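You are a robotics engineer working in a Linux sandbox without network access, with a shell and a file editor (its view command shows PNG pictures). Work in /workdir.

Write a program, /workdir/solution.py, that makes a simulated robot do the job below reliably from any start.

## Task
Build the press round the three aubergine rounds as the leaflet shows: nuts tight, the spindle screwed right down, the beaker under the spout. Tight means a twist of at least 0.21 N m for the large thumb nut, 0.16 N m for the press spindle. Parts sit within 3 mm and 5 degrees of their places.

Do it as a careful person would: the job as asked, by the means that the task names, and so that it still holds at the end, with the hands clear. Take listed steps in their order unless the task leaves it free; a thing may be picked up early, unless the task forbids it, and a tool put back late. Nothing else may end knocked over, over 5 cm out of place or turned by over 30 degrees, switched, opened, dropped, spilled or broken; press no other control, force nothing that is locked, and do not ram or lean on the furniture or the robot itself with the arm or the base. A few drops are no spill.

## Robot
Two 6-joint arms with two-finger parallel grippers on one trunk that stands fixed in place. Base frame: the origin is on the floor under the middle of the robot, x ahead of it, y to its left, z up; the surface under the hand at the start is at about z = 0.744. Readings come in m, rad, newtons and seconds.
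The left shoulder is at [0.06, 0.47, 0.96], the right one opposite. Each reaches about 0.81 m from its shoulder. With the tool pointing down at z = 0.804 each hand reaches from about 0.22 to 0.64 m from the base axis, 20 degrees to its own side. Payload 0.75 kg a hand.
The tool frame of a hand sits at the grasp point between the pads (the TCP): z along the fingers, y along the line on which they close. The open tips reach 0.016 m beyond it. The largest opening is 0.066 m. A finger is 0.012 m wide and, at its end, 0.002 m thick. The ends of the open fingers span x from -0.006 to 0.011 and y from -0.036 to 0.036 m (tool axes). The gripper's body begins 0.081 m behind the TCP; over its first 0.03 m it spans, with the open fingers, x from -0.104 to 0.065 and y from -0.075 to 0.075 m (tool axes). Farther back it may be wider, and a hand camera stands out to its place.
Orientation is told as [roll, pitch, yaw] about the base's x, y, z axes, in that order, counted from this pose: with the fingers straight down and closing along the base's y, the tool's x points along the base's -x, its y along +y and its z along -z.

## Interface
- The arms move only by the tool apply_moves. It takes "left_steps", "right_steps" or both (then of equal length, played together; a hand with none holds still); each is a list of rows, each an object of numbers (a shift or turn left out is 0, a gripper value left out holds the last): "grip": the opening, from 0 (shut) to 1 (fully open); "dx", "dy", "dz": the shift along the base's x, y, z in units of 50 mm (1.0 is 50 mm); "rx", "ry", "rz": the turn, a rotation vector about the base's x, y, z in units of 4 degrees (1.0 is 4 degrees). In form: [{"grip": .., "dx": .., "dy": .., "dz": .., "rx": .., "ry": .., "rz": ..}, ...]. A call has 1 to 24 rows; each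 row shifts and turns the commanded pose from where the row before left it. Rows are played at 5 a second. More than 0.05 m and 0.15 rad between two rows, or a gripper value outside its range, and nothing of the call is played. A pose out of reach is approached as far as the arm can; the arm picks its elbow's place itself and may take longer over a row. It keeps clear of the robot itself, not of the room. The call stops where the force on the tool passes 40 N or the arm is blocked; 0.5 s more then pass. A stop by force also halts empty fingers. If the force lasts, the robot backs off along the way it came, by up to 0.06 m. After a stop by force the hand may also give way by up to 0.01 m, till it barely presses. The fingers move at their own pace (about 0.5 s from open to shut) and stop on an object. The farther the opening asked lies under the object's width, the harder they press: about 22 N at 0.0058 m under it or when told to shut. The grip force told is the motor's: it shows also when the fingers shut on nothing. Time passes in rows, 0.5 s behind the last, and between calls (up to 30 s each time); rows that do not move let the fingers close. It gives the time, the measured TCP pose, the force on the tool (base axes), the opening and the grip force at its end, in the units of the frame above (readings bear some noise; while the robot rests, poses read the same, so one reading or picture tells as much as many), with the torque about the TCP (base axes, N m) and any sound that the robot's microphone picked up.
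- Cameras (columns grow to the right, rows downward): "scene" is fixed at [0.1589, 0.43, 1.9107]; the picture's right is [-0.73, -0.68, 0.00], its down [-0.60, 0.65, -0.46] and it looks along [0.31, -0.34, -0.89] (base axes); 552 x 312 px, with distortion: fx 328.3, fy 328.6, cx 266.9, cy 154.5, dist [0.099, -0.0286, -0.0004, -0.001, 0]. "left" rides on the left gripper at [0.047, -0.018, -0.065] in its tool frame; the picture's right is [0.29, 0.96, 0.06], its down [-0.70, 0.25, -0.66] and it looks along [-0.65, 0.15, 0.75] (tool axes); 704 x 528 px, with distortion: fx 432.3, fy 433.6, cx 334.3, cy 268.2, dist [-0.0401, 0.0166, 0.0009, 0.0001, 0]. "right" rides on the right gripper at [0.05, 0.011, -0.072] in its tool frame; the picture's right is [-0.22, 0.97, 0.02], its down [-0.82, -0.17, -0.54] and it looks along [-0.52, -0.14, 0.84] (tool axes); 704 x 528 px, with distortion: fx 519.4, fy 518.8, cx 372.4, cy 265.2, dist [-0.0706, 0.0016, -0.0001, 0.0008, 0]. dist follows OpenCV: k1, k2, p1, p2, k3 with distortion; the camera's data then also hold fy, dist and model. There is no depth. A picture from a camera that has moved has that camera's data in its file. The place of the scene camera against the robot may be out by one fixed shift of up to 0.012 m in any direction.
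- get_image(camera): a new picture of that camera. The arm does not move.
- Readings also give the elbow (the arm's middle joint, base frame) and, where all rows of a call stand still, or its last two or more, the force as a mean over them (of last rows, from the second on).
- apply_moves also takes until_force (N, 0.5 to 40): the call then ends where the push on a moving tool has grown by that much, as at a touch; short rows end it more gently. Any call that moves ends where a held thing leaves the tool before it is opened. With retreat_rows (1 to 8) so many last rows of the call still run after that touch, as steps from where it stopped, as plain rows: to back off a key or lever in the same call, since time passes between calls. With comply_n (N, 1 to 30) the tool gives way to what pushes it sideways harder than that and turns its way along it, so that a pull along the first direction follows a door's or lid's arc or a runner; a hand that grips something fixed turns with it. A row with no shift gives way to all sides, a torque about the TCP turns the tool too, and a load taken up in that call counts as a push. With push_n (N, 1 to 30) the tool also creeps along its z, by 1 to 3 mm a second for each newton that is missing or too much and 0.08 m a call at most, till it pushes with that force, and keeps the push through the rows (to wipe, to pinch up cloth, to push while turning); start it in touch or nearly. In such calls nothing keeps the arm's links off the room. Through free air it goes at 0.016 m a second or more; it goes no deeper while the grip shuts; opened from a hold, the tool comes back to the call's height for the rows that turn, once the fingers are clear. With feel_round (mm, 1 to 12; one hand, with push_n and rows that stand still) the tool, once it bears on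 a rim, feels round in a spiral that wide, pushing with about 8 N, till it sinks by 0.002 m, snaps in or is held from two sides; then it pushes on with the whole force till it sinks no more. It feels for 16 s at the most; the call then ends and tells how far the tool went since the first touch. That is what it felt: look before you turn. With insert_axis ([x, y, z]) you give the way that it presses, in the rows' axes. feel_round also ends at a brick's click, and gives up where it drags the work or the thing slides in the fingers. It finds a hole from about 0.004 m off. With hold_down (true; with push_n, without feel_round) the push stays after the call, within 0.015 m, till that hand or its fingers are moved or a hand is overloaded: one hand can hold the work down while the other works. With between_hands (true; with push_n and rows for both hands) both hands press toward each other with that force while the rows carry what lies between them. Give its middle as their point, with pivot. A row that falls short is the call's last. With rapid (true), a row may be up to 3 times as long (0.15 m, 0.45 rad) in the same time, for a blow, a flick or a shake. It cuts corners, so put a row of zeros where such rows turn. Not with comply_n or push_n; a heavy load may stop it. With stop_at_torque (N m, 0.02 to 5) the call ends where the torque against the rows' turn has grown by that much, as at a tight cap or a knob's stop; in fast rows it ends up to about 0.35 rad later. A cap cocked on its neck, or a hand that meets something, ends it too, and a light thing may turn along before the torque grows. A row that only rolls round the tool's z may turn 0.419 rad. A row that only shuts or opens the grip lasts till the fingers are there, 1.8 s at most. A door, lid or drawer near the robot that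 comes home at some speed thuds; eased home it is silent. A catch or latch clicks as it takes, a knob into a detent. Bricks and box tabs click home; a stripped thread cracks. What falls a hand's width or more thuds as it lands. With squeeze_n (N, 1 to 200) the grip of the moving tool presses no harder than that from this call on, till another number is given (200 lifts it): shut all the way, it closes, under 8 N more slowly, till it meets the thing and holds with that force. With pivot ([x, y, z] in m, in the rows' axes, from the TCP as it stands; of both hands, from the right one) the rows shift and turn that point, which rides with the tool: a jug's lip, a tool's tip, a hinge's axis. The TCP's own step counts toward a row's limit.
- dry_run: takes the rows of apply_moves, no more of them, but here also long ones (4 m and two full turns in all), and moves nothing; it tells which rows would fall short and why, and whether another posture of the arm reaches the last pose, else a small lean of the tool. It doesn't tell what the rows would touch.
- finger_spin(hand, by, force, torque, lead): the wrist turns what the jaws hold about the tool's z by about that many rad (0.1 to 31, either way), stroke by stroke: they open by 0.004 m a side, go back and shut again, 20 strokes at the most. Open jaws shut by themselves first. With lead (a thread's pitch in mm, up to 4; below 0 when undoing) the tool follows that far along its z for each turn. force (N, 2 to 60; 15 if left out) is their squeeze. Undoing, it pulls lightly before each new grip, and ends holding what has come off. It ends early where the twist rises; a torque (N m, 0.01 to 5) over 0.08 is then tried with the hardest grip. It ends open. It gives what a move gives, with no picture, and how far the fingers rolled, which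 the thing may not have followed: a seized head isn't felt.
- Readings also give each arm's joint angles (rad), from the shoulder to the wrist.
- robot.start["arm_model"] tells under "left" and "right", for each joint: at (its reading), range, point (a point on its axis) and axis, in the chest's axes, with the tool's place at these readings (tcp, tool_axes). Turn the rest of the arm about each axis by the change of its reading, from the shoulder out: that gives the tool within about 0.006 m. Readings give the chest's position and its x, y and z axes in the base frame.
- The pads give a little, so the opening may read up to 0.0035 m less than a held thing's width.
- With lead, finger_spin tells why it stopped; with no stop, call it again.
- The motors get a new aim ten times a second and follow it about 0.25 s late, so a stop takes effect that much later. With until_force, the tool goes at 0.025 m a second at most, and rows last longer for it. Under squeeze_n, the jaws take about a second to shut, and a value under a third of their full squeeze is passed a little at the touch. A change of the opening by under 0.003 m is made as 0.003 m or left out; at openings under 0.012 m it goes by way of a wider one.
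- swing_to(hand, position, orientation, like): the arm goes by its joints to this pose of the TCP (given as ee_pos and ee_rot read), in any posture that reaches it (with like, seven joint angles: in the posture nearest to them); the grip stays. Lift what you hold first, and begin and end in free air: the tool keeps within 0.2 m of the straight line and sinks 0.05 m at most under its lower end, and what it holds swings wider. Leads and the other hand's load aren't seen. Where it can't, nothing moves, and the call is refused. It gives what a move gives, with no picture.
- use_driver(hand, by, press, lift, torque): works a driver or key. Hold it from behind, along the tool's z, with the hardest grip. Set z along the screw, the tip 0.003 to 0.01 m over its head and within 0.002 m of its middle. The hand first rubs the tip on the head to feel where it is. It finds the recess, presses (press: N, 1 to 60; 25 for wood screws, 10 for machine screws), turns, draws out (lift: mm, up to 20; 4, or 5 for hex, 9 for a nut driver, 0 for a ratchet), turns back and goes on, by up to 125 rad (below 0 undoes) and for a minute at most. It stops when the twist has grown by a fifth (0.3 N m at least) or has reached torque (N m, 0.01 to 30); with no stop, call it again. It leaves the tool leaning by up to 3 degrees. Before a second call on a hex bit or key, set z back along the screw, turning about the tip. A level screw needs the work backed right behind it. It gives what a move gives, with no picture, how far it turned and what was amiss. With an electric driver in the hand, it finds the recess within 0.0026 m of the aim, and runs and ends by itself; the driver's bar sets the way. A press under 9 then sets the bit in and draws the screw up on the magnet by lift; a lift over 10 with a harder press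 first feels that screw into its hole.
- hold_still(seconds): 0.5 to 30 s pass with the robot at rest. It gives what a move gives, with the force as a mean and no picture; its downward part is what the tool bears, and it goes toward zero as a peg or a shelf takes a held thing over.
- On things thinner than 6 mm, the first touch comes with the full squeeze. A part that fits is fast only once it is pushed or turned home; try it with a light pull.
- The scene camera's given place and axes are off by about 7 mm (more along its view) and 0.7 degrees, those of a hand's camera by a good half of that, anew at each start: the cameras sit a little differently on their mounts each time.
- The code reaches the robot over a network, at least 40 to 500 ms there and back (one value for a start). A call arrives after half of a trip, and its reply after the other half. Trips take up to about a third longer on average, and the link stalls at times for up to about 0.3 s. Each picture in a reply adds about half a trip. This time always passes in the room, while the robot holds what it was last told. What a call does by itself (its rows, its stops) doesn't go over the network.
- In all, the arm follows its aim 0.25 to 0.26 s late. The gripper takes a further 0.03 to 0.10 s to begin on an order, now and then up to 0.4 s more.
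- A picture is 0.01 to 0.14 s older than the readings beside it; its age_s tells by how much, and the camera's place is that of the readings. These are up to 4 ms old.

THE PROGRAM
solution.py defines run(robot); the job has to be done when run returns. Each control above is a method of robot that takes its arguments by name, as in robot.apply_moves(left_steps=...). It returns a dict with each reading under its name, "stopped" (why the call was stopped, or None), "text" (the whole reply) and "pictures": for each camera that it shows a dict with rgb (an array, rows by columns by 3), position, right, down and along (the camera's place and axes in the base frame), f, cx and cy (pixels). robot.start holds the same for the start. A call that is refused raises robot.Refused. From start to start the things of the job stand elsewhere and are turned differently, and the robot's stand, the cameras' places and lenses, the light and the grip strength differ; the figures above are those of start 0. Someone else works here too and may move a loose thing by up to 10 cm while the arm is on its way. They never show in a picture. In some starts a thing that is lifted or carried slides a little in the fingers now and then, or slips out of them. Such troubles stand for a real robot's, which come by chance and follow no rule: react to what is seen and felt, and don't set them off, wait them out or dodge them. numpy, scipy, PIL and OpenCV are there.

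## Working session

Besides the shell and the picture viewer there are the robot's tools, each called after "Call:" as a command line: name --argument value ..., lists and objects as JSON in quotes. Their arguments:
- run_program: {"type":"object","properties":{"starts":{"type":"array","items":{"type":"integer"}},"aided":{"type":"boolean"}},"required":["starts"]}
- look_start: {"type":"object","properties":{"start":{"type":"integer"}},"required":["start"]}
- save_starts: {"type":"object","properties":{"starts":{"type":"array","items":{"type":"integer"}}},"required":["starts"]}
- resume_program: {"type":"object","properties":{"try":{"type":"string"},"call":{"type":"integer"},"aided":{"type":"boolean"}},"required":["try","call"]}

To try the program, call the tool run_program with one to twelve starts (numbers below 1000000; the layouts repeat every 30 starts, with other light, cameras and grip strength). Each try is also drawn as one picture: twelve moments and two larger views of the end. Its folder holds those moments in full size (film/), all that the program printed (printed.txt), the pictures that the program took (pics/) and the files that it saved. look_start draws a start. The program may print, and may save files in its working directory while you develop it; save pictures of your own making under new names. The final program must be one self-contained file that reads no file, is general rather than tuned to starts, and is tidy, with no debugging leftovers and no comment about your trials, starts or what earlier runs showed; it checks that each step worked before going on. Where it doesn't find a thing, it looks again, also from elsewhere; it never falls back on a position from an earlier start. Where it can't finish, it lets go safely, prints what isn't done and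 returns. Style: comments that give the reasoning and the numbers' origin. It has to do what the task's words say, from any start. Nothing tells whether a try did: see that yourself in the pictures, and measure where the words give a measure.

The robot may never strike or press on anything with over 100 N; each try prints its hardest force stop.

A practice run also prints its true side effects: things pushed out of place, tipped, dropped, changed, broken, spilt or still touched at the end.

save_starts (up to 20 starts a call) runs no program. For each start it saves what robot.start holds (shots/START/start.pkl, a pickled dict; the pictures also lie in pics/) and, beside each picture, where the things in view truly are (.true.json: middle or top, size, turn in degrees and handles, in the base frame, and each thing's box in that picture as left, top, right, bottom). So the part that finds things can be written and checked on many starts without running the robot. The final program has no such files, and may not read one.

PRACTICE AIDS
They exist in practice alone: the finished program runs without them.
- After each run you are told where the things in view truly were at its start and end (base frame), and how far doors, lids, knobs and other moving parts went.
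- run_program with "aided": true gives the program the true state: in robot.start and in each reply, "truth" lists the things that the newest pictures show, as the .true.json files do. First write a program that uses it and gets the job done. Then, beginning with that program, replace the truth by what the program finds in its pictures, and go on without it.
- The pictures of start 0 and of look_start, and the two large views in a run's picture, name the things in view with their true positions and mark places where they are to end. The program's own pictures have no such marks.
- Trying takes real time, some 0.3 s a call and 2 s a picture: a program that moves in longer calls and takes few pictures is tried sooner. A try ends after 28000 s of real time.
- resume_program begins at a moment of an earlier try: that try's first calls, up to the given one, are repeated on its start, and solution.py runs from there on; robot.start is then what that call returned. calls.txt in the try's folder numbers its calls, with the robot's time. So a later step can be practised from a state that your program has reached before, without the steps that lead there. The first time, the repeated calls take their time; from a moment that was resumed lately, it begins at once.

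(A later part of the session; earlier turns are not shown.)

```bash
cd /workdir && cat src/10_geometry.py src/20_shapes.py
```

```text
import itertools
from functools import cache, cached_property

import cv2
import numpy as np
from scipy.optimize import least_squares
from scipy.spatial.transform import Rotation

MM = 0.001
DEG = np.pi / 180
EX, EY, UP = np.eye(3)


# ---------------------------------------------------------------- geometry

def frame(R=None, p=(0, 0, 0)):
    T = np.eye(4)
    if R is not None:
        T[:3, :3] = R
    T[:3, 3] = p
    return T


def shift(x=0.0, y=0.0, z=0.0):
    return frame(None, (x, y, z))


def rot(v):
    return cv2.Rodrigues(np.array(v, float))[0]


def rotvec(R):
    return Rotation.from_matrix(R[:3, :3]).as_rotvec()


def turn(axis, angle):
    return frame(rot(np.multiply(axis, angle)))


def inv(T):
    return frame(T[:3, :3].T, -T[:3, :3].T @ T[:3, 3])


def put(T, points):
    return np.asarray(points, float) @ T[:3, :3].T + T[:3, 3]


def nudged(T, x):
    """T shifted by x[:3] and turned by x[3:] about its own origin, in the outer axes."""
    return frame(rot(x[3:6]) @ T[:3, :3], T[:3, 3] + x[:3])


def gap(A, B):
    """The nudge that takes B to A."""
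    return np.r_[A[:3, 3] - B[:3, 3], rotvec(A[:3, :3] @ B[:3, :3].T)]


def norm(v):
    return np.linalg.norm(v, axis=-1)


def unit(v):
    return v / (np.linalg.norm(v, axis=-1, keepdims=True) + 1e-12)


def dot(a, b):
    return (a * b).sum(-1, keepdims=True)


def heading(v):
    return np.arctan2(v[1], v[0])


def wrap(angle, period=2 * np.pi):
    return (angle + period / 2) % period - period / 2


def angle_between(a, b):
    return np.arctan2(norm(np.cross(a, b)), a @ b)


def ngon(n, apothem):
    a = (np.arange(n) - 0.5) * 2 * np.pi / n
    return np.c_[np.cos(a), np.sin(a)] * apothem / np.cos(np.pi / n)


def rectangle(x, y):
    (x0, x1), (y0, y1) = sorted(x), sorted(y)
    return [(x0, y0), (x1, y0), (x1, y1), (x0, y1)]


class Shape:
    """Convex solids and the edges that a camera sees of them. Built in mm, kept in m."""

    def __init__(self, scale=1.0, step=2.5):
        self.mm = scale * MM
        self.step = step
        self.rows = np.zeros((0, 15))
        self.solids = []
        self.corners = []

    def count(self, length):
        return max(1, round(length / self.step))

    def _add(self, points, tangent, face_a, face_b, bevel, radius, weight):
        n = len(points)
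        axes = [np.broadcast_to(v, (n, 3)) for v in (tangent, face_a, face_b)]
        rest = np.tile([bevel * self.mm, radius * self.mm, weight], (n, 1))
        self.rows = np.r_[self.rows, np.hstack([points * self.mm, *axes, rest])]

    def line(self, a, b, face_a=UP, face_b=UP, bevel=0, weight=1, radius=0):
        a, b = np.array(a, float), np.array(b, float)
        n = self.count(norm(b - a))
        points = a + np.outer((np.arange(n) + 0.5) / n, b - a)
        self._add(points, unit(b - a), face_a, face_b, bevel, radius, weight)
        return self

    def circle(self, r, z, at=(0, 0), face=1, wall=0, bevel=0, weight=1):
        """A round edge of an upper (face 1) or lower face; its wall looks out (1), in (-1) or isn't seen."""
        n = max(20, self.count(2 * np.pi * r))
        a = np.arange(n) * 2 * np.pi / n
        out = np.c_[np.cos(a), np.sin(a), 0 * a]
        self._add(out * r + [*at, z], np.cross(UP, out), UP * face, out * wall if wall else UP * face,
                  bevel, 0, weight)
        return self

    def loft(self, low, high, bevel=0, top=1, foot=1, sides=1):
        """The solid between two level polygons; top, foot and sides weigh its edges."""
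        low, high = np.array(low, float), np.array(high, float)
        walls = unit(np.cross(np.roll(low, -1, 0) - low, high - low))
        offsets = np.r_[dot(walls, low)[:, 0], high[0, 2], -low[0, 2]]
        self.solids.append(np.c_[np.r_[walls, [UP, -UP]], offsets * self.mm])
        self.corners.append(np.r_[low, high] * self.mm)
        for i in range(len(low)):
            if top:
                self.line(high[i - 1], high[i], UP, walls[i - 1], bevel, top)
            if foot:
                self.line(low[i - 1], low[i], -UP, walls[i - 1], bevel, foot)
            if sides:
                self.line(low[i], high[i], walls[i - 1], walls[i], bevel, sides)
        return self

    def prism(self, outline, z0, z1, **edges):
        return self.loft([(*p, z0) for p in outline], [(*p, z1) for p in outline], **edges)

    def box(self, x, y, z, **edges):
        return self.prism(rectangle(x, y), *z, **edges)

    def block(self, x, y, z):
        return self.box(x, y, z, top=0, foot=0, sides=0)

    def cylinder(self, r, z0, z1, at=(0, 0), bevel=0, top=1, foot=1, sides=1):
        self.prism(ngon(16, r * 0.99) + at, z0, z1, top=0, foot=0, sides=0)
        if top:
            self.circle(r, z1, at, 1, 1, bevel, top)
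        if foot:
            self.circle(r, z0, at, -1, 1, bevel, foot)
        if sides:
            for side in (1, -1):
                self.line([*at, z0], [*at, z1], weight=sides, radius=side * r)
        return self

    def join(self, other, T, weight=1.0):
        R = T[:3, :3]
        rows = other.rows.copy()
        rows[:, :12] = (rows[:, :12].reshape(-1, 3) @ R.T).reshape(-1, 12)
        rows[:, :3] += T[:3, 3]
        rows[:, 14] *= weight
        self.rows = np.r_[self.rows, rows[rows[:, 14] > 0]]
        for planes, corners in zip(other.solids, other.corners):
            normals = planes[:, :3] @ R.T
            self.solids.append(np.c_[normals, planes[:, 3] + normals @ T[:3, 3]])
            self.corners.append(put(T, corners))
        return self

    def edges(self, eye):
        """Edge points as seen from eye, their tangents and weights (0 where they face away)."""
        P, T, A, B = (self.rows[:, i:i + 3] for i in (0, 3, 6, 9))
        bevel, radius = self.rows[:, 12:13], self.rows[:, 13:14]
        sight = eye - P
        sees_a, sees_b = dot(sight, A) > 0, dot(sight, B) > 0
        across = sight - T * dot(sight, T)
        far = norm(across)[:, None] + 1e-9
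        aside = np.cross(T, across) / far
        # A rounded edge shows its middle as a crease, but its grazing line as an outline.
        middle = unit(A + B)
        out = np.where(sees_a & sees_b, middle, aside * np.sign(dot(aside, middle)))
        P = P + bevel * (out - (A + B) / (1 + dot(A, B)))
        # The outline of a round wall is where the sight grazes it.
        k = np.clip(radius / far, -0.99, 0.99)
        P = P + radius * (aside * np.sqrt(1 - k * k) + across / far * k)
        soft = sees_a & sees_b & (bevel > 0.8 * MM)
        weight = (sees_a | sees_b | (radius != 0)) * np.where(soft, 0.25, 1.0)
        return P, T, weight[:, 0] * self.rows[:, 14]

    def hides(self, points, eye, grow):
        """Which of the points lie behind this shape, grown by so much, as seen from eye."""
        hidden = np.zeros(len(points), bool)
        ray = unit(points - eye)
        for planes, corners in zip(self.solids, self.corners):
            middle = corners.mean(0)
            reach = norm(corners - middle).max() + abs(grow)
            near = np.flatnonzero((middle - eye) @ (middle - eye) - (ray @ (middle - eye)) ** 2 < reach ** 2)
            if len(near):
                a = points[near] @ planes[:, :3].T - planes[:, 3] - grow
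                b = eye @ planes[:, :3].T - planes[:, 3] - grow
                t = a / (a - b + 1e-12)
                enter = np.where(a > 0, np.where(b > 0, 2, t), 0).max(1)
                leave = np.where((a <= 0) & (b > 0), t, 1).min(1)
                hidden[near] |= enter < leave
        return hidden
# ---------------------------------------------------------------- the things
# Sizes are in mm, measured in pictures of a full-size kit; all parts of a kit share one scale.

class Body:
    def __init__(self, shape, T):
        self.shape, self.T = shape, T


POST_Y, POST_TOP, STUD_TOP = 85, 188, 226.1
BLOCK_TOP, SLOT_BOTTOM, FLOOR = 62, 57, 72


def base_shape(scale):
    """The origin is under the middle of the foot, the spout points along -x."""
    shape = Shape(scale, 3)
    shape.box((-61.8, 61.8), (-99.8, 99.8), (0.6, 8.5), bevel=2)
    shape.box((-119.1, -61), (-29.7, 29.7), (0.6, 3.5), bevel=1)
    shape.cylinder(27, 8.5, 47.5, top=0, foot=0, sides=0)
    shape.cylinder(65.9, 47.5, 68.1, bevel=1).circle(62.6, 68.1)
    shape.prism(ngon(8, 56.8), 68.1, FLOOR, foot=0, sides=0)
    shape.box((-78, -64), (-7.9, 7.9), (48.4, 55.9), bevel=1.5)
    for k in range(8):
        slot = put(turn(UP, k * np.pi / 4), [(*p, FLOOR) for p in rectangle((39.45, 52.6), (-13.55, 13.55))])
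        for i in range(4):
            shape.line(slot[i - 1], slot[i])
    for side in (1, -1):
        shape.box((-15.7, 15.7), (side * 69, side * 99.4), (8.5, BLOCK_TOP), bevel=1.5, foot=0.2, top=0.5)
        shape.cylinder(7.9, BLOCK_TOP, POST_TOP, (0, side * POST_Y), bevel=1, foot=0)
        shape.cylinder(3.75, POST_TOP, STUD_TOP, (0, side * POST_Y), bevel=1, foot=0)
    return shape


def finger_section(z, x0, x1, inner, outer, taper):
    return [(x0, inner, z), (x1, inner, z), (x1 - taper, outer, z), (x0 + taper, outer, z)]


def fingers_shape(opening):
    """Both fingers in the tool frame. Only their ends bear edges: these show the camera where it sits."""
    tip = finger_section(15.8, -1.6, 8.95, 0.27, 0.4, 0)
    pad = finger_section(-10, -9.9, 17.1, 2.3, 12.8, 3.5)
    knuckle = finger_section(-42, -22, 29, 3, 31, 5)
    root = finger_section(-70, -24, 29, 3, 42, 3)
    finger = Shape(step=1).loft(pad, tip, foot=0)
    finger.loft(knuckle, pad, top=0, foot=0, sides=0).loft(root, knuckle, top=0, foot=0, sides=0)
    out = shift(y=opening / 2)
    return Shape(step=1).join(finger, out).join(finger, np.diag([1.0, -1, 1, 1]) @ out)
```

```bash
cd /workdir && cat src/30_vision.py src/40_kinematics.py
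```

```text
# ---------------------------------------------------------------- pictures

WAYS = 8                    # edges are sorted into so many directions
SPREADS = (7, 3, 1)         # px by which an edge may miss, from the rough search to the fine one
UNSEEN = 0.2                # what an edge scores where the camera can't tell


class Picture:
    def __init__(self, data):
        self.rgb = np.asarray(data["rgb"], np.uint8)
        self.focal = np.array([data["f"], data.get("fy", data["f"])])
        self.centre = np.array([data["cx"], data["cy"]])
        self.dist = np.array(data.get("dist", np.zeros(5)), float)
        u, _, vt = np.linalg.svd(np.c_[data["right"], data["down"], data["along"]])
        self.T = frame(u @ vt, data["position"])
        self.cover(Shape(), self.T)

    @property
    def eye(self):
        return self.T[:3, 3]

    def pixels(self, points):
        Q = (points - self.eye) @ self.T[:3, :3]
        depth = np.maximum(Q[..., 2], 1 * MM)
        x, y = Q[..., 0] / depth, Q[..., 1] / depth
        k1, k2, p1, p2, _ = self.dist
        r2 = x * x + y * y
        near = r2 < 1.6         # the lens formula only holds in and near the picture
        r2 = np.minimum(r2, 1.6)
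        gain = 1 + k1 * r2 + k2 * r2 * r2 + 2 * (p1 * y + p2 * x) * near
        return np.stack([x * gain + p2 * r2, y * gain + p1 * r2], -1) * self.focal + self.centre

    def pixel_rates(self, points, origin):
        """How the points' pixels move as they are nudged about origin: n x 6 x 2."""
        moves = np.concatenate([np.broadcast_to(np.eye(3), (len(points), 3, 3)),
                                np.cross(np.eye(3), (points - origin)[:, None])], 1)
        return (self.pixels(points[:, None] + 1e-6 * moves) - self.pixels(points)[:, None]) / 1e-6

    def cells(self, pixels):
        rows, columns = self.free.shape
        return (np.clip(pixels[..., 1] + 0.5, 0, rows - 1).astype(np.int32),
                np.clip(pixels[..., 0] + 0.5, 0, columns - 1).astype(np.int32))

    def shows(self, points):
        return self.free[self.cells(self.pixels(points))] > 0

    def cover(self, shape, T):
        """Mark the picture's rim, and what the shape hides, as unusable."""
        self.free = np.pad(np.ones(np.subtract(self.rgb.shape[:2], 6), np.uint8), 3)
        for corners in shape.corners:
            P = put(T, corners)
            P = np.concatenate([P + (P[:, None] - P) * k for k in np.linspace(0, 0.5, 6)]).reshape(-1, 3)
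            hull = cv2.convexHull(np.clip(self.pixels(P), -9000, 9000).astype(np.int32))
            cv2.fillConvexPoly(self.free, hull, 0)
            cv2.polylines(self.free, [hull], True, 0, 9)

    @cached_property
    def smooth(self):
        return cv2.GaussianBlur(self.rgb.astype(np.float32), (0, 0), 0.7)

    @cached_property
    def slopes(self):
        """Size and direction of the colour's change at each pixel."""
        gx, gy = (cv2.Sobel(self.smooth, -1, *order, scale=1 / 8) for order in ((1, 0), (0, 1)))
        add = np.ones((1, 3), np.float32)
        a = cv2.GaussianBlur(cv2.transform(gx * gx - gy * gy, add), (0, 0), 0.7)
        b = cv2.GaussianBlur(cv2.transform(2 * gx * gy, add), (0, 0), 0.7)
        return np.sqrt(np.hypot(a, b)), np.arctan2(b, a) / 2

    @cached_property
    def grain(self):
        """The slope that noise alone gives: most of a picture is plain."""
        return max(0.5, float(np.percentile(self.slopes[0][::4, ::4], 40)))

    @cached_property
    def edge_maps(self):
        """For each spread and direction: how clear an edge there is near each pixel, of 255."""
        size, angle = self.slopes
        y, x = np.indices(size.shape, np.float32)
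        clear = 255 * self.free * size ** 2 / (size ** 2 + (3.5 * self.grain) ** 2)
        for way in (1, -1):
            clear *= size >= cv2.remap(size, x + way * np.cos(angle), y + way * np.sin(angle), cv2.INTER_LINEAR)
        at = clear > 40
        thin = np.zeros((WAYS, *size.shape), np.uint8)
        for k in range(WAYS):
            thin[k][at] = clear[at] * np.clip(2 - 1.7 * abs(wrap(angle[at] * WAYS / np.pi - k, WAYS)), 0, 1)
        maps = []
        for spread in SPREADS:
            disc = cv2.getStructuringElement(cv2.MORPH_ELLIPSE, (2 * spread + 1,) * 2)
            wide = np.array([cv2.GaussianBlur(cv2.dilate(m, disc), (0, 0), 0.2 + 0.45 * spread) for m in thin])
            # In clutter, edges run every way and prove little.
            clutter = (wide.sum(0, np.uint16) // (2 * WAYS)).astype(np.uint8)
            maps.append(np.where(self.free, wide - np.minimum(wide, clutter), np.uint8(255 * UNSEEN)))
        return maps

    def nearest_edges(self, pixels, normals, reach):
        """For each pixel: how far along its normal the likeliest edge lies, and how clear it is."""
        steps = np.arange(-reach - 2, reach + 3)
        line = (pixels[:, None] + normals[:, None] * steps[:, None]).astype(np.float32)
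        along = np.float32(normals[:, None, ::-1] * [1, -1])
        colours = sum(cv2.remap(self.smooth, line + along * k, None, cv2.INTER_LINEAR) for k in (-2, 0, 2)) / 3
        slope = norm(colours[:, 2:] - colours[:, :-2]) / 2 / self.grain
        slope *= cv2.remap(self.free, line[:, 1:-1], None, cv2.INTER_NEAREST)
        a, b, c = slope[:, :-2], slope[:, 1:-1], slope[:, 2:]
        offsets = steps[2:-2] + np.clip((a - c) / (2 * a - 4 * b + 2 * c - 1e-6), -0.5, 0.5)
        clear = ((b > a) & (b >= c) & (a * c > 0) & (b > 2)) * b / (b + 6)
        best = np.arange(len(pixels)), (clear * np.exp(-(offsets / reach) ** 2)).argmax(1)
        return offsets[best], clear[best]


class Outline:
    """The edges of a body that a picture should show, if the body is where it is thought to be."""

    def __init__(self, picture, body, others=()):
        eye = put(inv(body.T), picture.eye)
        P, T, weight = body.shape.edges(eye)
        points = put(body.T, P)
        seen = np.flatnonzero((weight > 0) & picture.shows(points))
        lifted = P[seen] + unit(eye - P[seen]) * 2 * body.shape.rows[seen, 12:13]
        seen = seen[~body.shape.hides(lifted, eye, -0.8 * MM)]
        for other in others:
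            if other is not body and len(seen):
                there = inv(other.T)
                seen = seen[~other.shape.hides(put(there, points[seen]), put(there, picture.eye), 0.3 * MM)]
        self.picture = picture
        self.points, self.weight = points[seen], weight[seen]
        self.share = self.weight.sum() / (weight.sum() + 1e-9)
        self.pixels = picture.pixels(self.points)
        along = picture.pixels(self.points + T[seen] @ body.T[:3, :3].T * body.shape.step * MM) - self.pixels
        self.normals = unit(along)[:, ::-1] * [1, -1]
        # Points that crowd within a few pixels tell the same thing.
        self.weight = self.weight * np.minimum(norm(along) / 4, 1)
        self.ways = np.round(heading(self.normals.T) * WAYS / np.pi).astype(int) % WAYS

    def scores(self, pixels, level):
        clear = self.picture.edge_maps[level][(self.ways, *self.picture.cells(pixels))]
        return clear @ self.weight / 255

    def thin_out(self, most):
        keep = slice(None, None, len(self.points) // most + 1)
        self.points, self.weight = self.points[keep], self.weight[keep] * keep.step
        self.pixels, self.normals, self.ways = self.pixels[keep], self.normals[keep], self.ways[keep]
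        return self


def doubt(shifts, turns, R=None):
    """A root of a pose's covariance, from mm and degrees along and about the axes R."""
    sizes = np.r_[np.broadcast_to(shifts, 3) * MM, np.broadcast_to(turns, 3) * DEG]
    return np.kron(np.eye(2), np.eye(3) if R is None else R[:3, :3]) * sizes


def agreement(pictures, body, others=()):
    """How well the pictures show the body's edges (0 to 1), and from how many points that is judged."""
    outlines = [Outline(picture, body, others) for picture in pictures]
    count = sum(o.weight.sum() for o in outlines)
    return sum(o.scores(o.pixels, -1) for o in outlines) / (count + 3), count


def search(pictures, body, spread, others=(), tries=1500):
    """Move the body to the pose within its doubt whose edges show best: many tries, of which the best breed."""
    outlines = [Outline(picture, body, others).thin_out(260) for picture in pictures]
    count = sum(o.weight.sum() for o in outlines)
    if count < 5:
        return
    rates = [np.einsum("nkp,kj->jnp", o.picture.pixel_rates(o.points, body.T[:3, 3]), spread).reshape(6, -1)
             for o in outlines]
    stacked = np.hstack(rates)
    moved = 2 * stacked @ stacked.T / stacked.shape[1]
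    random = np.random.default_rng(0)
    x = random.normal(size=(tries, 6))
    for level, px in ((0, 4), (0, 3), (1, 2), (1, 1.3), (1, 0.8), (2, 0.5), (2, 0.3)):
        score = sum(o.scores(np.float32(x @ J).reshape(len(x), -1, 2) + np.float32(o.pixels), level)
                    for o, J in zip(outlines, rates)) / count
        best = x[np.argsort(0.004 * (x * x).sum(1) - score)[:tries // 40]]
        step = np.linalg.cholesky(np.linalg.inv(3 * moved / px ** 2 + 6 * np.eye(6)))
        x = np.r_[best, np.repeat(best, 12, 0) + random.normal(size=(12 * len(best), 6)) @ step.T]
    body.T = nudged(body.T, spread @ best[0])


def refine(pictures, bodies, priors, others=(), reaches=(5, 4, 3, 2, 2)):
    """Fit edges by least squares. priors maps each picture or body that may move to (pose, doubt).

    Returns the information that the pictures gave, six rows for each of them.
    """
    slot = {mover: slice(6 * i, 6 * i + 6) for i, mover in enumerate(priors)}
    size = 6 * len(slot)
    for reach in reaches:
        J, offsets, weights = np.zeros((0, size)), np.zeros(0), np.zeros(0)
        for picture, body in itertools.product(pictures, bodies):
            outline = Outline(picture, body, [*bodies, *others])
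            if len(outline.points):
                offset, clear = picture.nearest_edges(outline.pixels, outline.normals, reach)
                rows = np.zeros((len(offset), size))
                for mover, sign in ((body, 1), (picture, -1)):
                    if mover in slot:
                        rates = picture.pixel_rates(outline.points, mover.T[:3, 3])
                        rows[:, slot[mover]] = sign * np.einsum("nkp,np->nk", rates, outline.normals)
                J, offsets, weights = np.r_[J, rows], np.r_[offsets, offset], np.r_[weights, clear * outline.weight]
        stiff, pull = np.zeros((size, size)), np.zeros(size)
        for mover, (T, spread) in priors.items():
            at = slot[mover]
            stiff[at, at] = np.linalg.inv(spread @ spread.T)
            pull[at] = stiff[at, at] @ gap(T, mover.T)
        x = np.zeros(size)
        for tolerance in (0.6 * reach, 0.45 * reach, 0.45 * reach):
            trust = weights / (1 + ((offsets - J @ x) / tolerance) ** 2) ** 2
            information = J.T @ (J * trust[:, None])
            x = np.linalg.solve(information + stiff, J.T @ (trust * offsets) + pull)
        for mover in priors:
            mover.T = nudged(mover.T, x[slot[mover]])
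    return information
# ---------------------------------------------------------------- the arms' build (from arm_model)

UPPER_ARM, FOREARM, HAND, KINK = 0.30586, 0.3, 0.19975, 0.19597
# The joints are kept off their stops, off a straight elbow and off a straight wrist.
LOWEST = np.array([-1.45, -0.7, 0.48, -1.7, 0.25, -2.95])
HIGHEST = np.array([1.45, 1.19, 2.3, 1.7, 2.1, 2.95])
DOWN = np.diag([-1.0, 1, -1])
WIDEST = 0.066


def about(axis, angles):
    R = np.zeros((*np.shape(angles), 3, 3))
    i, j = (axis + 1) % 3, (axis + 2) % 3
    R[..., axis, axis] = 1
    R[..., i, i] = R[..., j, j] = np.cos(angles)
    R[..., j, i] = np.sin(angles)
    R[..., i, j] = -R[..., j, i]
    return R


def frames(R, p):
    T = np.zeros((*np.broadcast_shapes(R.shape[:-2], np.shape(p)[:-1]), 4, 4))
    T[..., :3, :3], T[..., :3, 3], T[..., 3, 3] = R, p, 1
    return T


def leaned(toward, lean, roll=0.0):
    """Tool axes with the fingers leaning from straight down toward a heading."""
    return about(2, toward) @ about(1, -lean) @ DOWN @ about(2, roll)


def links(shoulder, q):
    """Elbow, wrist and tool axes for the joints (waist, shoulder, elbow, roll, pitch, roll)."""
    waist = about(2, q[..., 0])
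    elbow = shoulder + UPPER_ARM * (waist @ about(1, q[..., 1] + KINK - np.pi / 2))[..., 0]
    forearm = waist @ about(1, q[..., 1] + q[..., 2] - np.pi / 2)
    axes = forearm @ about(0, q[..., 3]) @ about(1, q[..., 4]) @ about(0, q[..., 5]) @ about(1, np.pi / 2)
    return elbow, elbow + FOREARM * forearm[..., 0], axes


def forward(shoulder, q):
    _, wrist, axes = links(shoulder, q)
    return frames(axes, wrist + HAND * axes[..., 2])


def backward(shoulder, T):
    """The joints for tool poses, elbow up and wrist bent down. Out of reach, the arm comes out straight."""
    x, y, z = np.moveaxis(T[..., :3, 3] - HAND * T[..., :3, 2] - shoulder, -1, 0)
    cosine = (x * x + y * y + z * z - UPPER_ARM ** 2 - FOREARM ** 2) / (2 * UPPER_ARM * FOREARM)
    bend = np.arccos(np.clip(cosine, -1, 1))
    rise = np.arctan2(z, np.hypot(x, y)) + np.arctan2(FOREARM * np.sin(bend), UPPER_ARM + FOREARM * np.cos(bend))
    waist = np.arctan2(y, x)
    W = about(1, rise - bend) @ about(2, -waist) @ T[..., :3, :3] @ about(1, -np.pi / 2)
    return np.stack([waist, np.pi / 2 - KINK - rise, bend + KINK, np.arctan2(W[..., 1, 0], -W[..., 2, 0]),
                     np.arccos(np.clip(W[..., 0, 0], -1, 1)), np.arctan2(W[..., 0, 1], W[..., 0, 2])], -1)


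def leeway(q):
    """How far (rad) the joints are from their limits; below 0 the pose can't be held."""
    return np.minimum(q - LOWEST, HIGHEST - q).min(-1)
```

```bash
cd /workdir && cat src/50_arms.py src/60_room.py
```

```text
# ---------------------------------------------------------------- driving the arms

# Friction leaves each joint so far (rad) behind its aim, whichever way it last went; measured in small steps.
SLACK = np.array([2, 17, 7.5, 3.5, 5.5, 3]) / 1000
SAG = np.array([0, -22, -6, 0, -2, 0]) / 1000
# How far an arm may be from its drawing: joint zeros, the shoulder's seat, the camera's seat (m, rad).
FAULT_SIZES = np.r_[20, 8, 6, 40, 40, 50, [1.5] * 3, [8] * 3, [0.6] * 3, [4] * 3] / 1000


class Arm:
    def __init__(self, rig, side):
        start = rig.robot.start
        self.rig, self.side = rig, side
        self.sign = 1 if side == "left" else -1
        self.shoulder = np.add(start["chest position"], start["arm_model"][side]["point"][1])
        self.faults = np.zeros(18)
        self.read(start)
        self.aim = self.q.copy()
        self.way = np.zeros(6)
        self.sag, self.slack = SAG.copy(), SLACK.copy()
        self.lag_doubt = np.diag(np.r_[[0.006] * 3, [0.015] * 3, 0.3 * SLACK, 0.2 * SLACK] ** 2)
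        self.load = np.zeros((0, 3))
        self.told_mount = inv(self.told) @ Picture(start["pictures"][side]).T
        self.mount = self.told_mount

    def read(self, reply):
        turned = Rotation.from_euler("xyz", reply[self.side + "_ee_rot"]).as_matrix()
        self.told = frame(turned @ DOWN, reply[self.side + "_ee_pos"])
        self.q = backward(self.shoulder, self.told)
        self.opening = reply[self.side + "_opening"]

    def true_pose(self, q, faults=None):
        faults = self.faults if faults is None else faults
        return nudged(shift(*self.shoulder), faults[6:12]) @ forward(0, q + faults[:6])

    def joints(self, T):
        return backward(0, inv(nudged(shift(*self.shoulder), self.faults[6:12])) @ T) - self.faults[:6]

    def camera(self, faults=None):
        """The camera in the tool frame."""
        return nudged(np.eye(4), (self.faults if faults is None else faults)[12:]) @ self.mount

    @property
    def T(self):
        return self.true_pose(self.q)

    def look(self):
        picture = Picture(self.rig.robot.get_image(camera=self.side)["pictures"][self.side])
        self.q = backward(self.shoulder, picture.T @ inv(self.told_mount))
        picture.arm, picture.q, picture.opening = self, self.q, self.opening
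        return self.place_camera(picture)

    def place_camera(self, picture):
        tool = self.true_pose(picture.q)
        picture.T = tool @ self.camera()
        picture.cover(fingers_shape(picture.opening), tool)
        return picture

    def find_mount(self, pictures):
        """The open fingers, dark in every picture, show where the camera truly sits."""
        light = np.percentile([picture.rgb.max(2) for picture in pictures], 75, axis=0)
        shadow = np.minimum(light, np.percentile(light, 22) + 60)
        picture = Picture({**self.rig.robot.start["pictures"][self.side], "rgb": np.dstack([shadow] * 3)})
        picture.T, picture.grain = self.told_mount, 1.5
        fingers, spread = Body(fingers_shape(WIDEST), np.eye(4)), doubt(4.5, 0.25)
        search([picture], fingers, spread, tries=12000)
        refine([picture], [fingers], {fingers: (np.eye(4), spread)}, reaches=(10, 6, 4, 3, 2))
        self.mount = inv(fingers.T) @ self.told_mount

    def aims(self, path):
        """What to ask of the joints so that they follow the path in spite of their friction."""
        # A joint with next to nothing to do is left in the middle of its slack, where nothing stirs it.
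        busy = abs(np.array(path) - self.q).max(0) > np.array([0.5, 0.6, 1, 2, 1.5, 2]) / 1000
        out, last, self.way = [], self.q, np.zeros(6)
        for q in path:
            moves = busy & (abs(q - last) > 0.0004)
            self.way = np.where(moves, np.sign(q - last), self.way)
            last = np.where(moves, q, last)
            out.append(q + self.sag + self.way * self.slack)
        return out

    def learn_lag(self, travel):
        """A Kalman filter for the commanded pose, the sag and the slack, after a move through free air.

        Each call lands some 0.5 mm off at random, and leaves the commanded pose 0.3 mm further astray.
        """
        here = forward(0, self.q)
        to_joints = np.linalg.pinv(np.array([gap(forward(0, self.q + 1e-6 * d), here) for d in np.eye(6)]).T / 1e-6)
        travel = min(travel, 1)
        self.lag_doubt += np.diag(np.r_[[0.0003] * 3, [0.0005] * 3, 0.4 * travel * SLACK, 0.15 * travel * SLACK] ** 2)
        seen = np.c_[-to_joints, np.eye(6), np.diag(self.way)]
        scatter = to_joints @ doubt(0.45, 0.14)
        noise = scatter @ scatter.T + np.diag((0.0005 + self.slack * (self.way == 0)) ** 2)
        gain = self.lag_doubt @ seen.T @ np.linalg.inv(seen @ self.lag_doubt @ seen.T + noise)
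        change = gain @ (self.aim - self.q - self.sag - self.way * self.slack)
        self.lag_doubt -= gain @ seen @ self.lag_doubt
        self.aim = self.aim + to_joints @ change[:6]
        self.sag += change[6:12]
        self.slack = np.clip(self.slack + change[12:], 0.4 * SLACK, 1.8 * SLACK)

    def rows(self, aims):
        rows = []
        for aim in aims:
            whole = gap(forward(0, aim), forward(0, self.aim))
            count = int(max(norm(whole[:3]) / 0.042, norm(whole[3:]) / 0.125, abs(aim - self.aim).max() / 0.2)) + 1
            poses = [forward(0, q) for q in np.linspace(self.aim, aim, count + 1)]
            for a, b in zip(poses, poses[1:]):
                step = gap(b, a) / np.repeat([0.05, 4 * DEG], 3)
                rows.append(dict(zip(("dx", "dy", "dz", "rx", "ry", "rz"), map(float, step))))
            self.aim = aim
        return rows

    def line(self, T, step, start=None):
        """Joints along the straight way to T, so far apart."""
        start = self.T if start is None else start
        whole = gap(T, start)
        count = int(max(norm(whole[:3]), 0.2 * norm(whole[3:])) / step) + 1
        return [self.joints(nudged(start, whole * k / count)) for k in range(1, count + 1)]

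    def follow(self, path, **how):
        return self.rig.play({self: path}, **how)

    def go(self, T, step=0.012, **how):
        path = self.line(T, step)
        return self.follow(path + path[-1:], **how)

    def grip(self, width, **how):
        return self.rig.call("apply_moves", **{self.side + "_steps": [{"grip": width / WIDEST}]}, **how)


class Rig:
    def __init__(self, robot):
        self.robot = robot
        self.arms = self.left, self.right = Arm(self, "left"), Arm(self, "right")

    def call(self, control, **arguments):
        reply = getattr(self.robot, control)(**arguments)
        for arm in self.arms:
            arm.read(reply)
        return reply

    def play(self, paths, width=None, touching=False, **options):
        """Lead arms along joint paths together. Tells whether they got through without a stop."""
        before = {arm: arm.q for arm in paths}
        rows = {arm.side + "_steps": arm.rows(arm.aims(path)) for arm, path in paths.items()}
        length = max(map(len, rows.values()))
        for steps in rows.values():
            steps += [{"dx": 0.0}] * (length - len(steps))
            if width is not None:
                steps[0]["grip"] = width / WIDEST
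        for first in range(0, length, 24):
            reply = self.call("apply_moves", **{k: steps[first:first + 24] for k, steps in rows.items()}, **options)
            if reply["stopped"]:
                for arm in paths:
                    arm.aim = arm.q.copy()
                    arm.lag_doubt[:6, :6] += doubt(4, 0.6) ** 2
                return False
        if not touching:
            for arm in paths:
                arm.learn_lag(abs(arm.q - before[arm]).max())
        return True

    def scene(self):
        return Picture(self.robot.get_image(camera="scene")["pictures"]["scene"])


class Calibration:
    """Both arms' faults, the press's pose and the kit's scale, from pictures of the press."""

    def __init__(self, arms, press, scale):
        self.arms, self.press, self.scale = arms, press, scale
        self.covariance = np.diag(np.r_[0.03, 0.03, 0.03, 0.003, 0.003, 0.2, 0.05, FAULT_SIZES, FAULT_SIZES] ** 2)

    def loosen(self, spread):
        """The press may have moved by so much."""
        self.covariance[:6, :6] += spread @ spread.T

    def update(self, sightings):
        """sightings: a picture, the press's pose in its camera's frame, and that pose's information."""
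        weights = []
        for picture, seen, information in sightings:
            # Beside the picture's own noise, an arm's pose is good to 0.4 mm and 0.1 degrees at the camera.
            lever = np.eye(6)
            lever[:3, 3:] = np.cross(np.eye(3), self.press.T[:3, 3] - picture.eye).T
            noise = lever @ doubt(0.4, 0.1)
            covariance = noise @ noise.T + 6 * np.linalg.inv(information + np.eye(6))
            weights.append(np.linalg.inv(np.linalg.cholesky(covariance)))
        root = np.linalg.cholesky(self.covariance)

        def misfits(x):
            x = root @ x
            out = []
            for (picture, seen, _), weight in zip(sightings, weights):
                arm = picture.arm
                faults = arm.faults + x[7:].reshape(2, -1)[self.arms.index(arm)]
                camera = arm.true_pose(picture.q, faults) @ arm.camera(faults)
                there = camera @ frame(seen[:3, :3], seen[:3, 3] * (1 + x[6]))
                out.append(weight @ gap(there, nudged(self.press.T, x[:6])))
            return np.array(out)

        x = np.zeros(len(root))
        for tolerance in (100, 20, 6, 6, 6):
            now = misfits(x)
            trust = 1 / (1 + (norm(now)[:, None] / tolerance) ** 2)
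            J = np.array([((misfits(x + 1e-4 * d) - now) * trust).ravel() for d in np.eye(len(x))]).T / 1e-4
            left = np.linalg.inv(J.T @ J + np.eye(len(x)))
            x -= left @ (J.T @ (now * trust).ravel() + x)
        misfit, x = norm(misfits(x)), root @ x
        self.covariance = root @ left @ root.T
        self.press.T = nudged(self.press.T, x[:6])
        self.scale *= 1 + x[6]
        for arm, change in zip(self.arms, x[7:].reshape(2, -1)):
            arm.faults = arm.faults + change
        return misfit
# ---------------------------------------------------------------- keeping clear

def skin(shape, step):
    """Points all over the shape's solids, about step apart."""
    def between(a, b):
        return np.linspace(a, b, int(norm(b - a).max() / step * 1.5) + 2)

    points = []
    for corners in shape.corners:
        low, high = np.split(corners, 2)
        for rings in (between(low, high), between(low, low.mean(0)), between(high, high.mean(0))):
            points.append(between(rings, np.roll(rings, 1, 1)).reshape(-1, 3))
    points = np.concatenate(shape.corners + points)
    return points[np.unique(np.round(points / step), axis=0, return_index=True)[1]]


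@cache
def hand_points(opening_mm):
    """The hand's surface in the tool frame, closer where it is slim. Its body was measured in pictures."""
    fingers, tips = fingers_shape(opening_mm * MM), Shape()
    tips.corners = fingers.corners[::3]
    body = Shape().block((-30, 32), (-77, 77), (-100, -68)).block((-107, -20), (-25, 25), (-138, -90))
    body.block((28, 70), (-32, 32), (-95, -52)).block((-32, 36), (-36, 36), (-225, -100))
    return np.concatenate(tips.corners + [skin(tips, 5 * MM), skin(fingers, 11 * MM), skin(body, 17 * MM)])


class Heights:
    """A map of how high things reach. A pose that clears it can also be come to from straight above."""
    CELL, CORNER, SIZE = 1.5 * MM, np.array([0.0, -0.9]), (680, 1220)
    MARGINS = (0, 1.5, 3, 6, 12)        # mm

    def __init__(self, bodies, ground):
        self.map = np.full(self.SIZE, ground, np.float32)
        for body in bodies:
            placed = Shape().join(body.shape, body.T, 0)
            for planes, corners in zip(placed.solids, placed.corners):
                self.stamp(planes, corners)

    def cells(self, points):
        index = ((points[..., :2] - self.CORNER) / self.CELL + 0.5).astype(np.int32)
        return tuple(np.clip(index[..., k], 0, self.SIZE[k] - 1) for k in (0, 1))

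    def stamp(self, planes, corners):
        patch = tuple(slice(index.min(), index.max() + 1) for index in self.cells(corners))
        xy = np.moveaxis(np.mgrid[patch], 0, -1) * self.CELL + self.CORNER
        up = planes[:, 2] >= 0
        z = (planes[:, 3] + 0.3 * MM - xy @ planes[:, :2].T) / (planes[:, 2] + np.where(up, 1e-6, -1e-6))
        top = z[..., up].min(-1)
        self.map[patch] = np.maximum(self.map[patch], top * (top > z[..., ~up].max(-1)))

    @cached_property
    def grown(self):
        sizes = [2 * round(margin * MM / self.CELL) + 1 for margin in self.MARGINS]
        return np.dstack([cv2.dilate(self.map, cv2.getStructuringElement(cv2.MORPH_ELLIPSE, (size, size))) + margin * MM
                          for size, margin in zip(sizes, self.MARGINS)])

    def clearance(self, poses, points):
        """For each pose, the widest margin (mm) that the points keep; -1 where they touch."""
        kept = np.zeros(len(poses), int)
        for first in range(0, len(poses), 200):
            T = poses[first:first + 200]
            P = points @ T[:, :3, :3].transpose(0, 2, 1) + T[:, None, :3, 3]
            kept[first:first + 200] = (self.grown[self.cells(P)] < P[..., 2:]).all(1).sum(1)
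        return np.array([-1, *self.MARGINS])[kept]


def sweep(a, b):
    """Joints from a to b at the pace of a brisk move, a left out."""
    count = int(abs((b - a) / [0.06, 0.06, 0.09, 0.11, 0.11, 0.12]).max()) + 1
    return np.linspace(a, b, count + 1)[1:]


def raised(arm, q, height):
    """The same tool axes with the TCP at least so high, drawn in as far as the reach asks."""
    T = arm.true_pose(q)
    T[2, 3] = max(T[2, 3], height)
    inward = unit((arm.shoulder - T[:3, 3] + HAND * T[:3, 2]) * [1, 1, 0])
    options = arm.joints(frames(T[:3, :3], T[:3, 3] + np.outer(np.arange(0, 0.3, 0.005), inward)))
    return options[np.argmax(leeway(options) >= min(leeway(q), 0.05) - 1e-6)]


def route(arm, goal, heights):
    """A clear path of joints to the goal: straight if it can be, else up, over and down."""
    points = np.r_[hand_points(round(arm.opening / MM)), arm.load]
    ends = arm.true_pose(np.array([arm.q, goal]))[:, :3, 3]
    best = None
    for lift in (0, 0.04, 0.08, 0.13, 0.19, 0.26, 0.34):
        height = min(ends[:, 2].min() + lift, 1.13)
        stops = [arm.q, *[raised(arm, arm.q, z) for z in ((ends[0, 2] + height) / 2, height)],
                 *[raised(arm, goal, z) for z in (height, (ends[1, 2] + height) / 2)], goal]
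        path = np.concatenate([[arm.q]] + [sweep(a, b) for a, b in zip(stops, stops[1:]) if abs(a - b).max() > 1e-5])
        fine = np.linspace(path[:-1], path[1:], 3, endpoint=False).reshape(-1, 6)
        poses = arm.true_pose(fine)
        # Near its ends the way may be as tight as they are; in between the arm cuts corners and needs room.
        needed = np.minimum(12, norm(poses[:, None, :3, 3] - ends).min(1) / (5 * MM) - 2)
        cramped = np.maximum(needed - heights.clearance(shift(z=-4 * MM) @ poses, points), 0).sum()
        if best is None or cramped < best[0]:
            best = cramped, path
        if cramped == 0:
            break
    path = np.r_[best[1], [goal]]
    return [*path[1:-2], *(goal + (path[-3:][0] - goal) * k for k in (0.4, 0.1, 0, 0))]


def viewpoints(arm, target, distance, heights):
    """Clear poses from which the target shows just past the fingertips, and their lines of sight."""
    eye = arm.camera()[:3, 3]
    sight = unit(np.array([0.016, 0, 0.016]) - eye)
    ahead = heading(target - arm.shoulder)
    toward, lean, roll, far = (grid.ravel() for grid in np.meshgrid(
        ahead + np.arange(-60, 61, 30) * DEG, np.arange(-20, 61, 10) * DEG, np.arange(-160, 161, 40) * DEG,
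        distance * np.array([1, 1.2, 1.45])))
    R = leaned(toward, lean, roll)
    poses = frames(R, target - R @ eye - far[:, None] * (R @ sight))
    poses = poses[leeway(arm.joints(poses)) > 0.08]
    poses = poses[heights.clearance(shift(z=-10 * MM) @ poses, hand_points(round(WIDEST / MM))) >= 12]
    return poses, target - (poses @ np.r_[eye, 1])[:, :3]
```

```bash
cd /workdir && cat dev/e8.py dev/d.py
```

```text
import pickle
LOG=open('log.txt','w')
def log(*a): print(*a,file=LOG,flush=True)
np.set_printoptions(precision=3,suppress=True,linewidth=200)
def findbase(pic):
    xs=np.arange(0.35,0.75,0.003); ys=np.arange(-0.25,0.3,0.003); G=np.stack(np.meshgrid(xs,ys,[0.815],indexing='ij'),-1)[:,:,0]
    r=cv2.remap(pic.rgb,pic.pixels(G).astype(np.float32),None,cv2.INTER_LINEAR).astype(np.float32)
    red=((r[...,0]+5)/(r[...,1]+5)>1.9).astype(np.float32)
    d=np.hypot(*np.mgrid[-22:23,-22:23])*0.003
    k=((d>0.045)&(d<0.062))*1.; k/=k.sum(); k2=(d<0.032)*1.; k-=k2/k2.sum()
    sc=cv2.filter2D(red,-1,k); i,j=np.unravel_index(sc.argmax(),sc.shape)
    return xs[i],ys[j]
def sight(p,press,sp):
    b=Body(press.shape,press.T.copy())
    search([p],b,sp,tries=6000); search([p],b,doubt(4,(1,1,2)))
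    H=refine([p],[b],{b:(press.T,doubt(30,5))}); log('agree',agreement([p],b))
    return p,inv(p.T)@b.T,H

REC=[]; PICS=[]
_l=Arm.learn_lag
def ll(s,t): REC.append((s.side,s.aim.copy(),s.q.copy(),s.way.copy(),t,s.sag.copy(),s.slack.copy())); _l(s,t)
Arm.learn_lag=ll
def dump(rig,press,cal,P):
    out=[]
    for p in P: out.append(dict(side=p.arm.side,q=p.q,opening=p.opening,T=p.arm.place_camera(p).T,tool=p.arm.true_pose(p.q),focal=p.focal,centre=p.centre,dist=p.dist,png=cv2.imencode('.png',p.rgb)[1]))
    pickle.dump(dict(pics=out,press=press.T,scale=cal.scale,faults=[a.faults for a in rig.arms],mount=[a.mount for a in rig.arms],rec=REC),open('survey.pkl','wb'))
def run(robot):
    rig=Rig(robot); H=Heights([],1.0)
    def move(a,T): a.follow(route(a,a.joints(T),H)); log('err',gap(a.T,T)*1000)
    def home(a): move(a,frame(DOWN,[0.27,0.55*a.sign,1.08]))
    for a in rig.arms:
        a.go(frame(DOWN,[*a.T[:2,3],1.08]),0.03); home(a)
    bx,by=findbase(rig.scene()); press=Body(base_shape(.96),frame(rot([0,0,.07]),[bx,by,.752])); P=[]
    H=Heights([Body(Shape().block((-40,40),(-125,125),(0,245)).block((190,300),(-280,280),(0,330)),press.T)],.87)
    for a in rig.arms:
        g=a.sign; az=heading(press.T[:3,3]-a.shoulder); mine=[]
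        for w,d,z,t,r in((az,.22,1.08,0,0),(az,.17,.97,15,0),(0,.17,.97,15,0),(az*.5,.2,.93,30,0),(-1.2*g,.2,1.0,20,0),(az,.13,1.08,25,70*g),(az,.16,1.08,25,-50*g)):
            T=frame(leaned(w,t*DEG,r*DEG),[bx-d*np.cos(w),by-d*np.sin(w),z])
            while a.joints(T)[2]<.65: T[:3,3]-=.005*np.array([np.cos(az),np.sin(az),0])
            move(a,T); mine.append(a.look())
        home(a); a.find_mount(mine); P+=[a.place_camera(p) for p in mine]
    cal=Calibration(rig.arms,press,.96)
    log(cal.update([sight(p,press,doubt(14,(2,2,4))) for p in P])); press.shape=base_shape(cal.scale)
    for a in rig.arms:
        log(a.faults*1000)
        for x,y in((-.09,.2),(-.09,.42),(.05,.42),(.18,.42),(.18,.2),(.05,.2)):
            T,s=viewpoints(a,put(press.T,[x,y*a.sign,0]),.3,H)
            cost=unit(s)[:,2]*3+norm(s)*3+.12*abs(a.joints(T)-a.q).max(1)
            if len(T): move(a,T[cost.argmin()]); P.append(a.look())
        home(a)
    rig.scene()
    dump(rig,press,cal,P)
# dev: load all of src into this namespace, plus drawing and shape fitting helpers
import glob,pickle,json,sys,time,os
for _f in sorted(glob.glob('/workdir/src/*.py')): exec(compile(open(_f).read(),_f,'exec'))
np.set_printoptions(precision=4,suppress=True,linewidth=200)
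if os.path.exists('tmp/a.png'): os.remove('tmp/a.png')
def toolpose(r,h): return frame(Rotation.from_euler('xyz',r[h+'_ee_rot']).as_matrix()@np.diag([-1.,1,-1]),r[h+'_ee_pos'])
def draw(pic,bodies,z=2,pad=30,others=(),flip=True,text=None):
    im=cv2.resize(pic.rgb[...,::-1],None,fx=z,fy=z,interpolation=cv2.INTER_CUBIC); us=[np.zeros((0,2))]
    im=(255*(im/255.)**.75).astype(np.uint8)
    for b in bodies:
        o=Outline(pic,b,[*bodies,*others]); us.append(o.pixels)
        if not len(o.pixels): continue
        off,w=pic.nearest_edges(o.pixels,o.normals,3)
        for p,of,ww in zip(o.pixels,off,w): cv2.circle(im,tuple(np.round(((p+.5)*z-.5)*8).astype(int)),6,(0,255,0) if ww>0 and abs(of)<1 else (255,100,0),-1,cv2.LINE_AA,3)
    u=np.vstack(us)
    if pad and len(u):
        a=np.maximum(u.min(0)-pad,0).astype(int)*z; b=(u.max(0)+pad).astype(int)*z; im=im[a[1]:b[1],a[0]:b[0]]
    im=im[::-1,::-1].copy() if flip else im
    return im
def mosaic(ims,cols,w,h,name='tmp/a.png',texts=None):
    o=np.zeros(((len(ims)+cols-1)//cols*h,cols*w,3),np.uint8)
    for k,i in enumerate(ims):
        z=min(w/i.shape[1],h/i.shape[0]); i=cv2.resize(i,(int(i.shape[1]*z),int(i.shape[0]*z)),interpolation=cv2.INTER_AREA if z<1 else cv2.INTER_CUBIC)
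        if texts: cv2.putText(i,str(texts[k]),(3,13),0,.45,(0,255,255),1,cv2.LINE_AA)
        o[k//cols*h:k//cols*h+i.shape[0],k%cols*w:k%cols*w+i.shape[1]]=i
    cv2.imwrite(name,o)
_count=Shape.count
def shapefit(build,par,views,reaches,fixed=(),sig=3.,quiet=False):
    """views: (picture, body, prior T, doubt, build args, others); shape parameters (mm) are shared"""
    from types import SimpleNamespace as NS
    names=[k for k in par if k not in fixed]; p0=dict(par); m=len(names)
    for K in reaches:
        cache={}
        def shapes(args):
            if args not in cache:
                rec=[]; Shape.count=lambda s,l:(rec.append(_count(s,l)),rec[-1])[1]
                out=[build(NS(**par),*args)]
                for k in names:
                    it=iter(rec); Shape.count=lambda s,l:next(it)
                    out.append(build(NS(**{**par,k:par[k]+.01}),*args))
                Shape.count=_count; cache[args]=out
            return cache[args]
        H=np.eye(m)/sig**2; g=np.array([p0[k]-par[k] for k in names])/sig**2; back=[]; good=[]
        for pic,b,T0,sp,args,others in views:
            sh=shapes(args); b.shape=sh[0]; o=Outline(pic,b,others)
            if len(o.points)<5: continue
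            eye=put(inv(b.T),pic.eye); P=put(b.T,sh[0].edges(eye)[0])
            from scipy.spatial import cKDTree
            idx=cKDTree(P).query(o.points)[1]
            off,w=pic.nearest_edges(o.pixels,o.normals,K); good.append(np.mean((w>0)&(abs(off)<1)))
            w=w*o.weight/(1+(off/(K*.4))**2)**2
            A=np.array([((pic.pixels(put(b.T,a.edges(eye)[0][idx]))-o.pixels)*o.normals).sum(1)/.01 for a in sh[1:]]).reshape(m,len(idx)).T
            A[abs(A)>60]=0
            B=np.einsum('nkp,np->nk',pic.pixel_rates(o.points,b.T[:3,3]),o.normals)
            S=np.linalg.inv(sp@sp.T); Hb=np.linalg.inv(B.T@(B*w[:,None])+S); gb=B.T@(w*off)+S@gap(T0,b.T); C=A.T@(B*w[:,None])
            H+=A.T@(A*w[:,None])-C@Hb@C.T; g+=A.T@(w*off)-C@Hb@gb; back.append((b,Hb,gb,C))
        x=np.linalg.solve(H,g) if m else np.zeros(0)
        for j,k in enumerate(names): par[k]+=x[j]
        for b,Hb,gb,C in back: b.T=nudged(b.T,Hb@(gb-C.T@x))
    if m and not quiet:
        sd=np.sqrt(np.diag(np.linalg.inv(H))); print(', '.join(f'{k}={par[k]:.2f}'+(f'(~{sd[j]:.1f})' if sd[j]>.25 else '') for j,k in enumerate(names)))
    return np.array(good)
```

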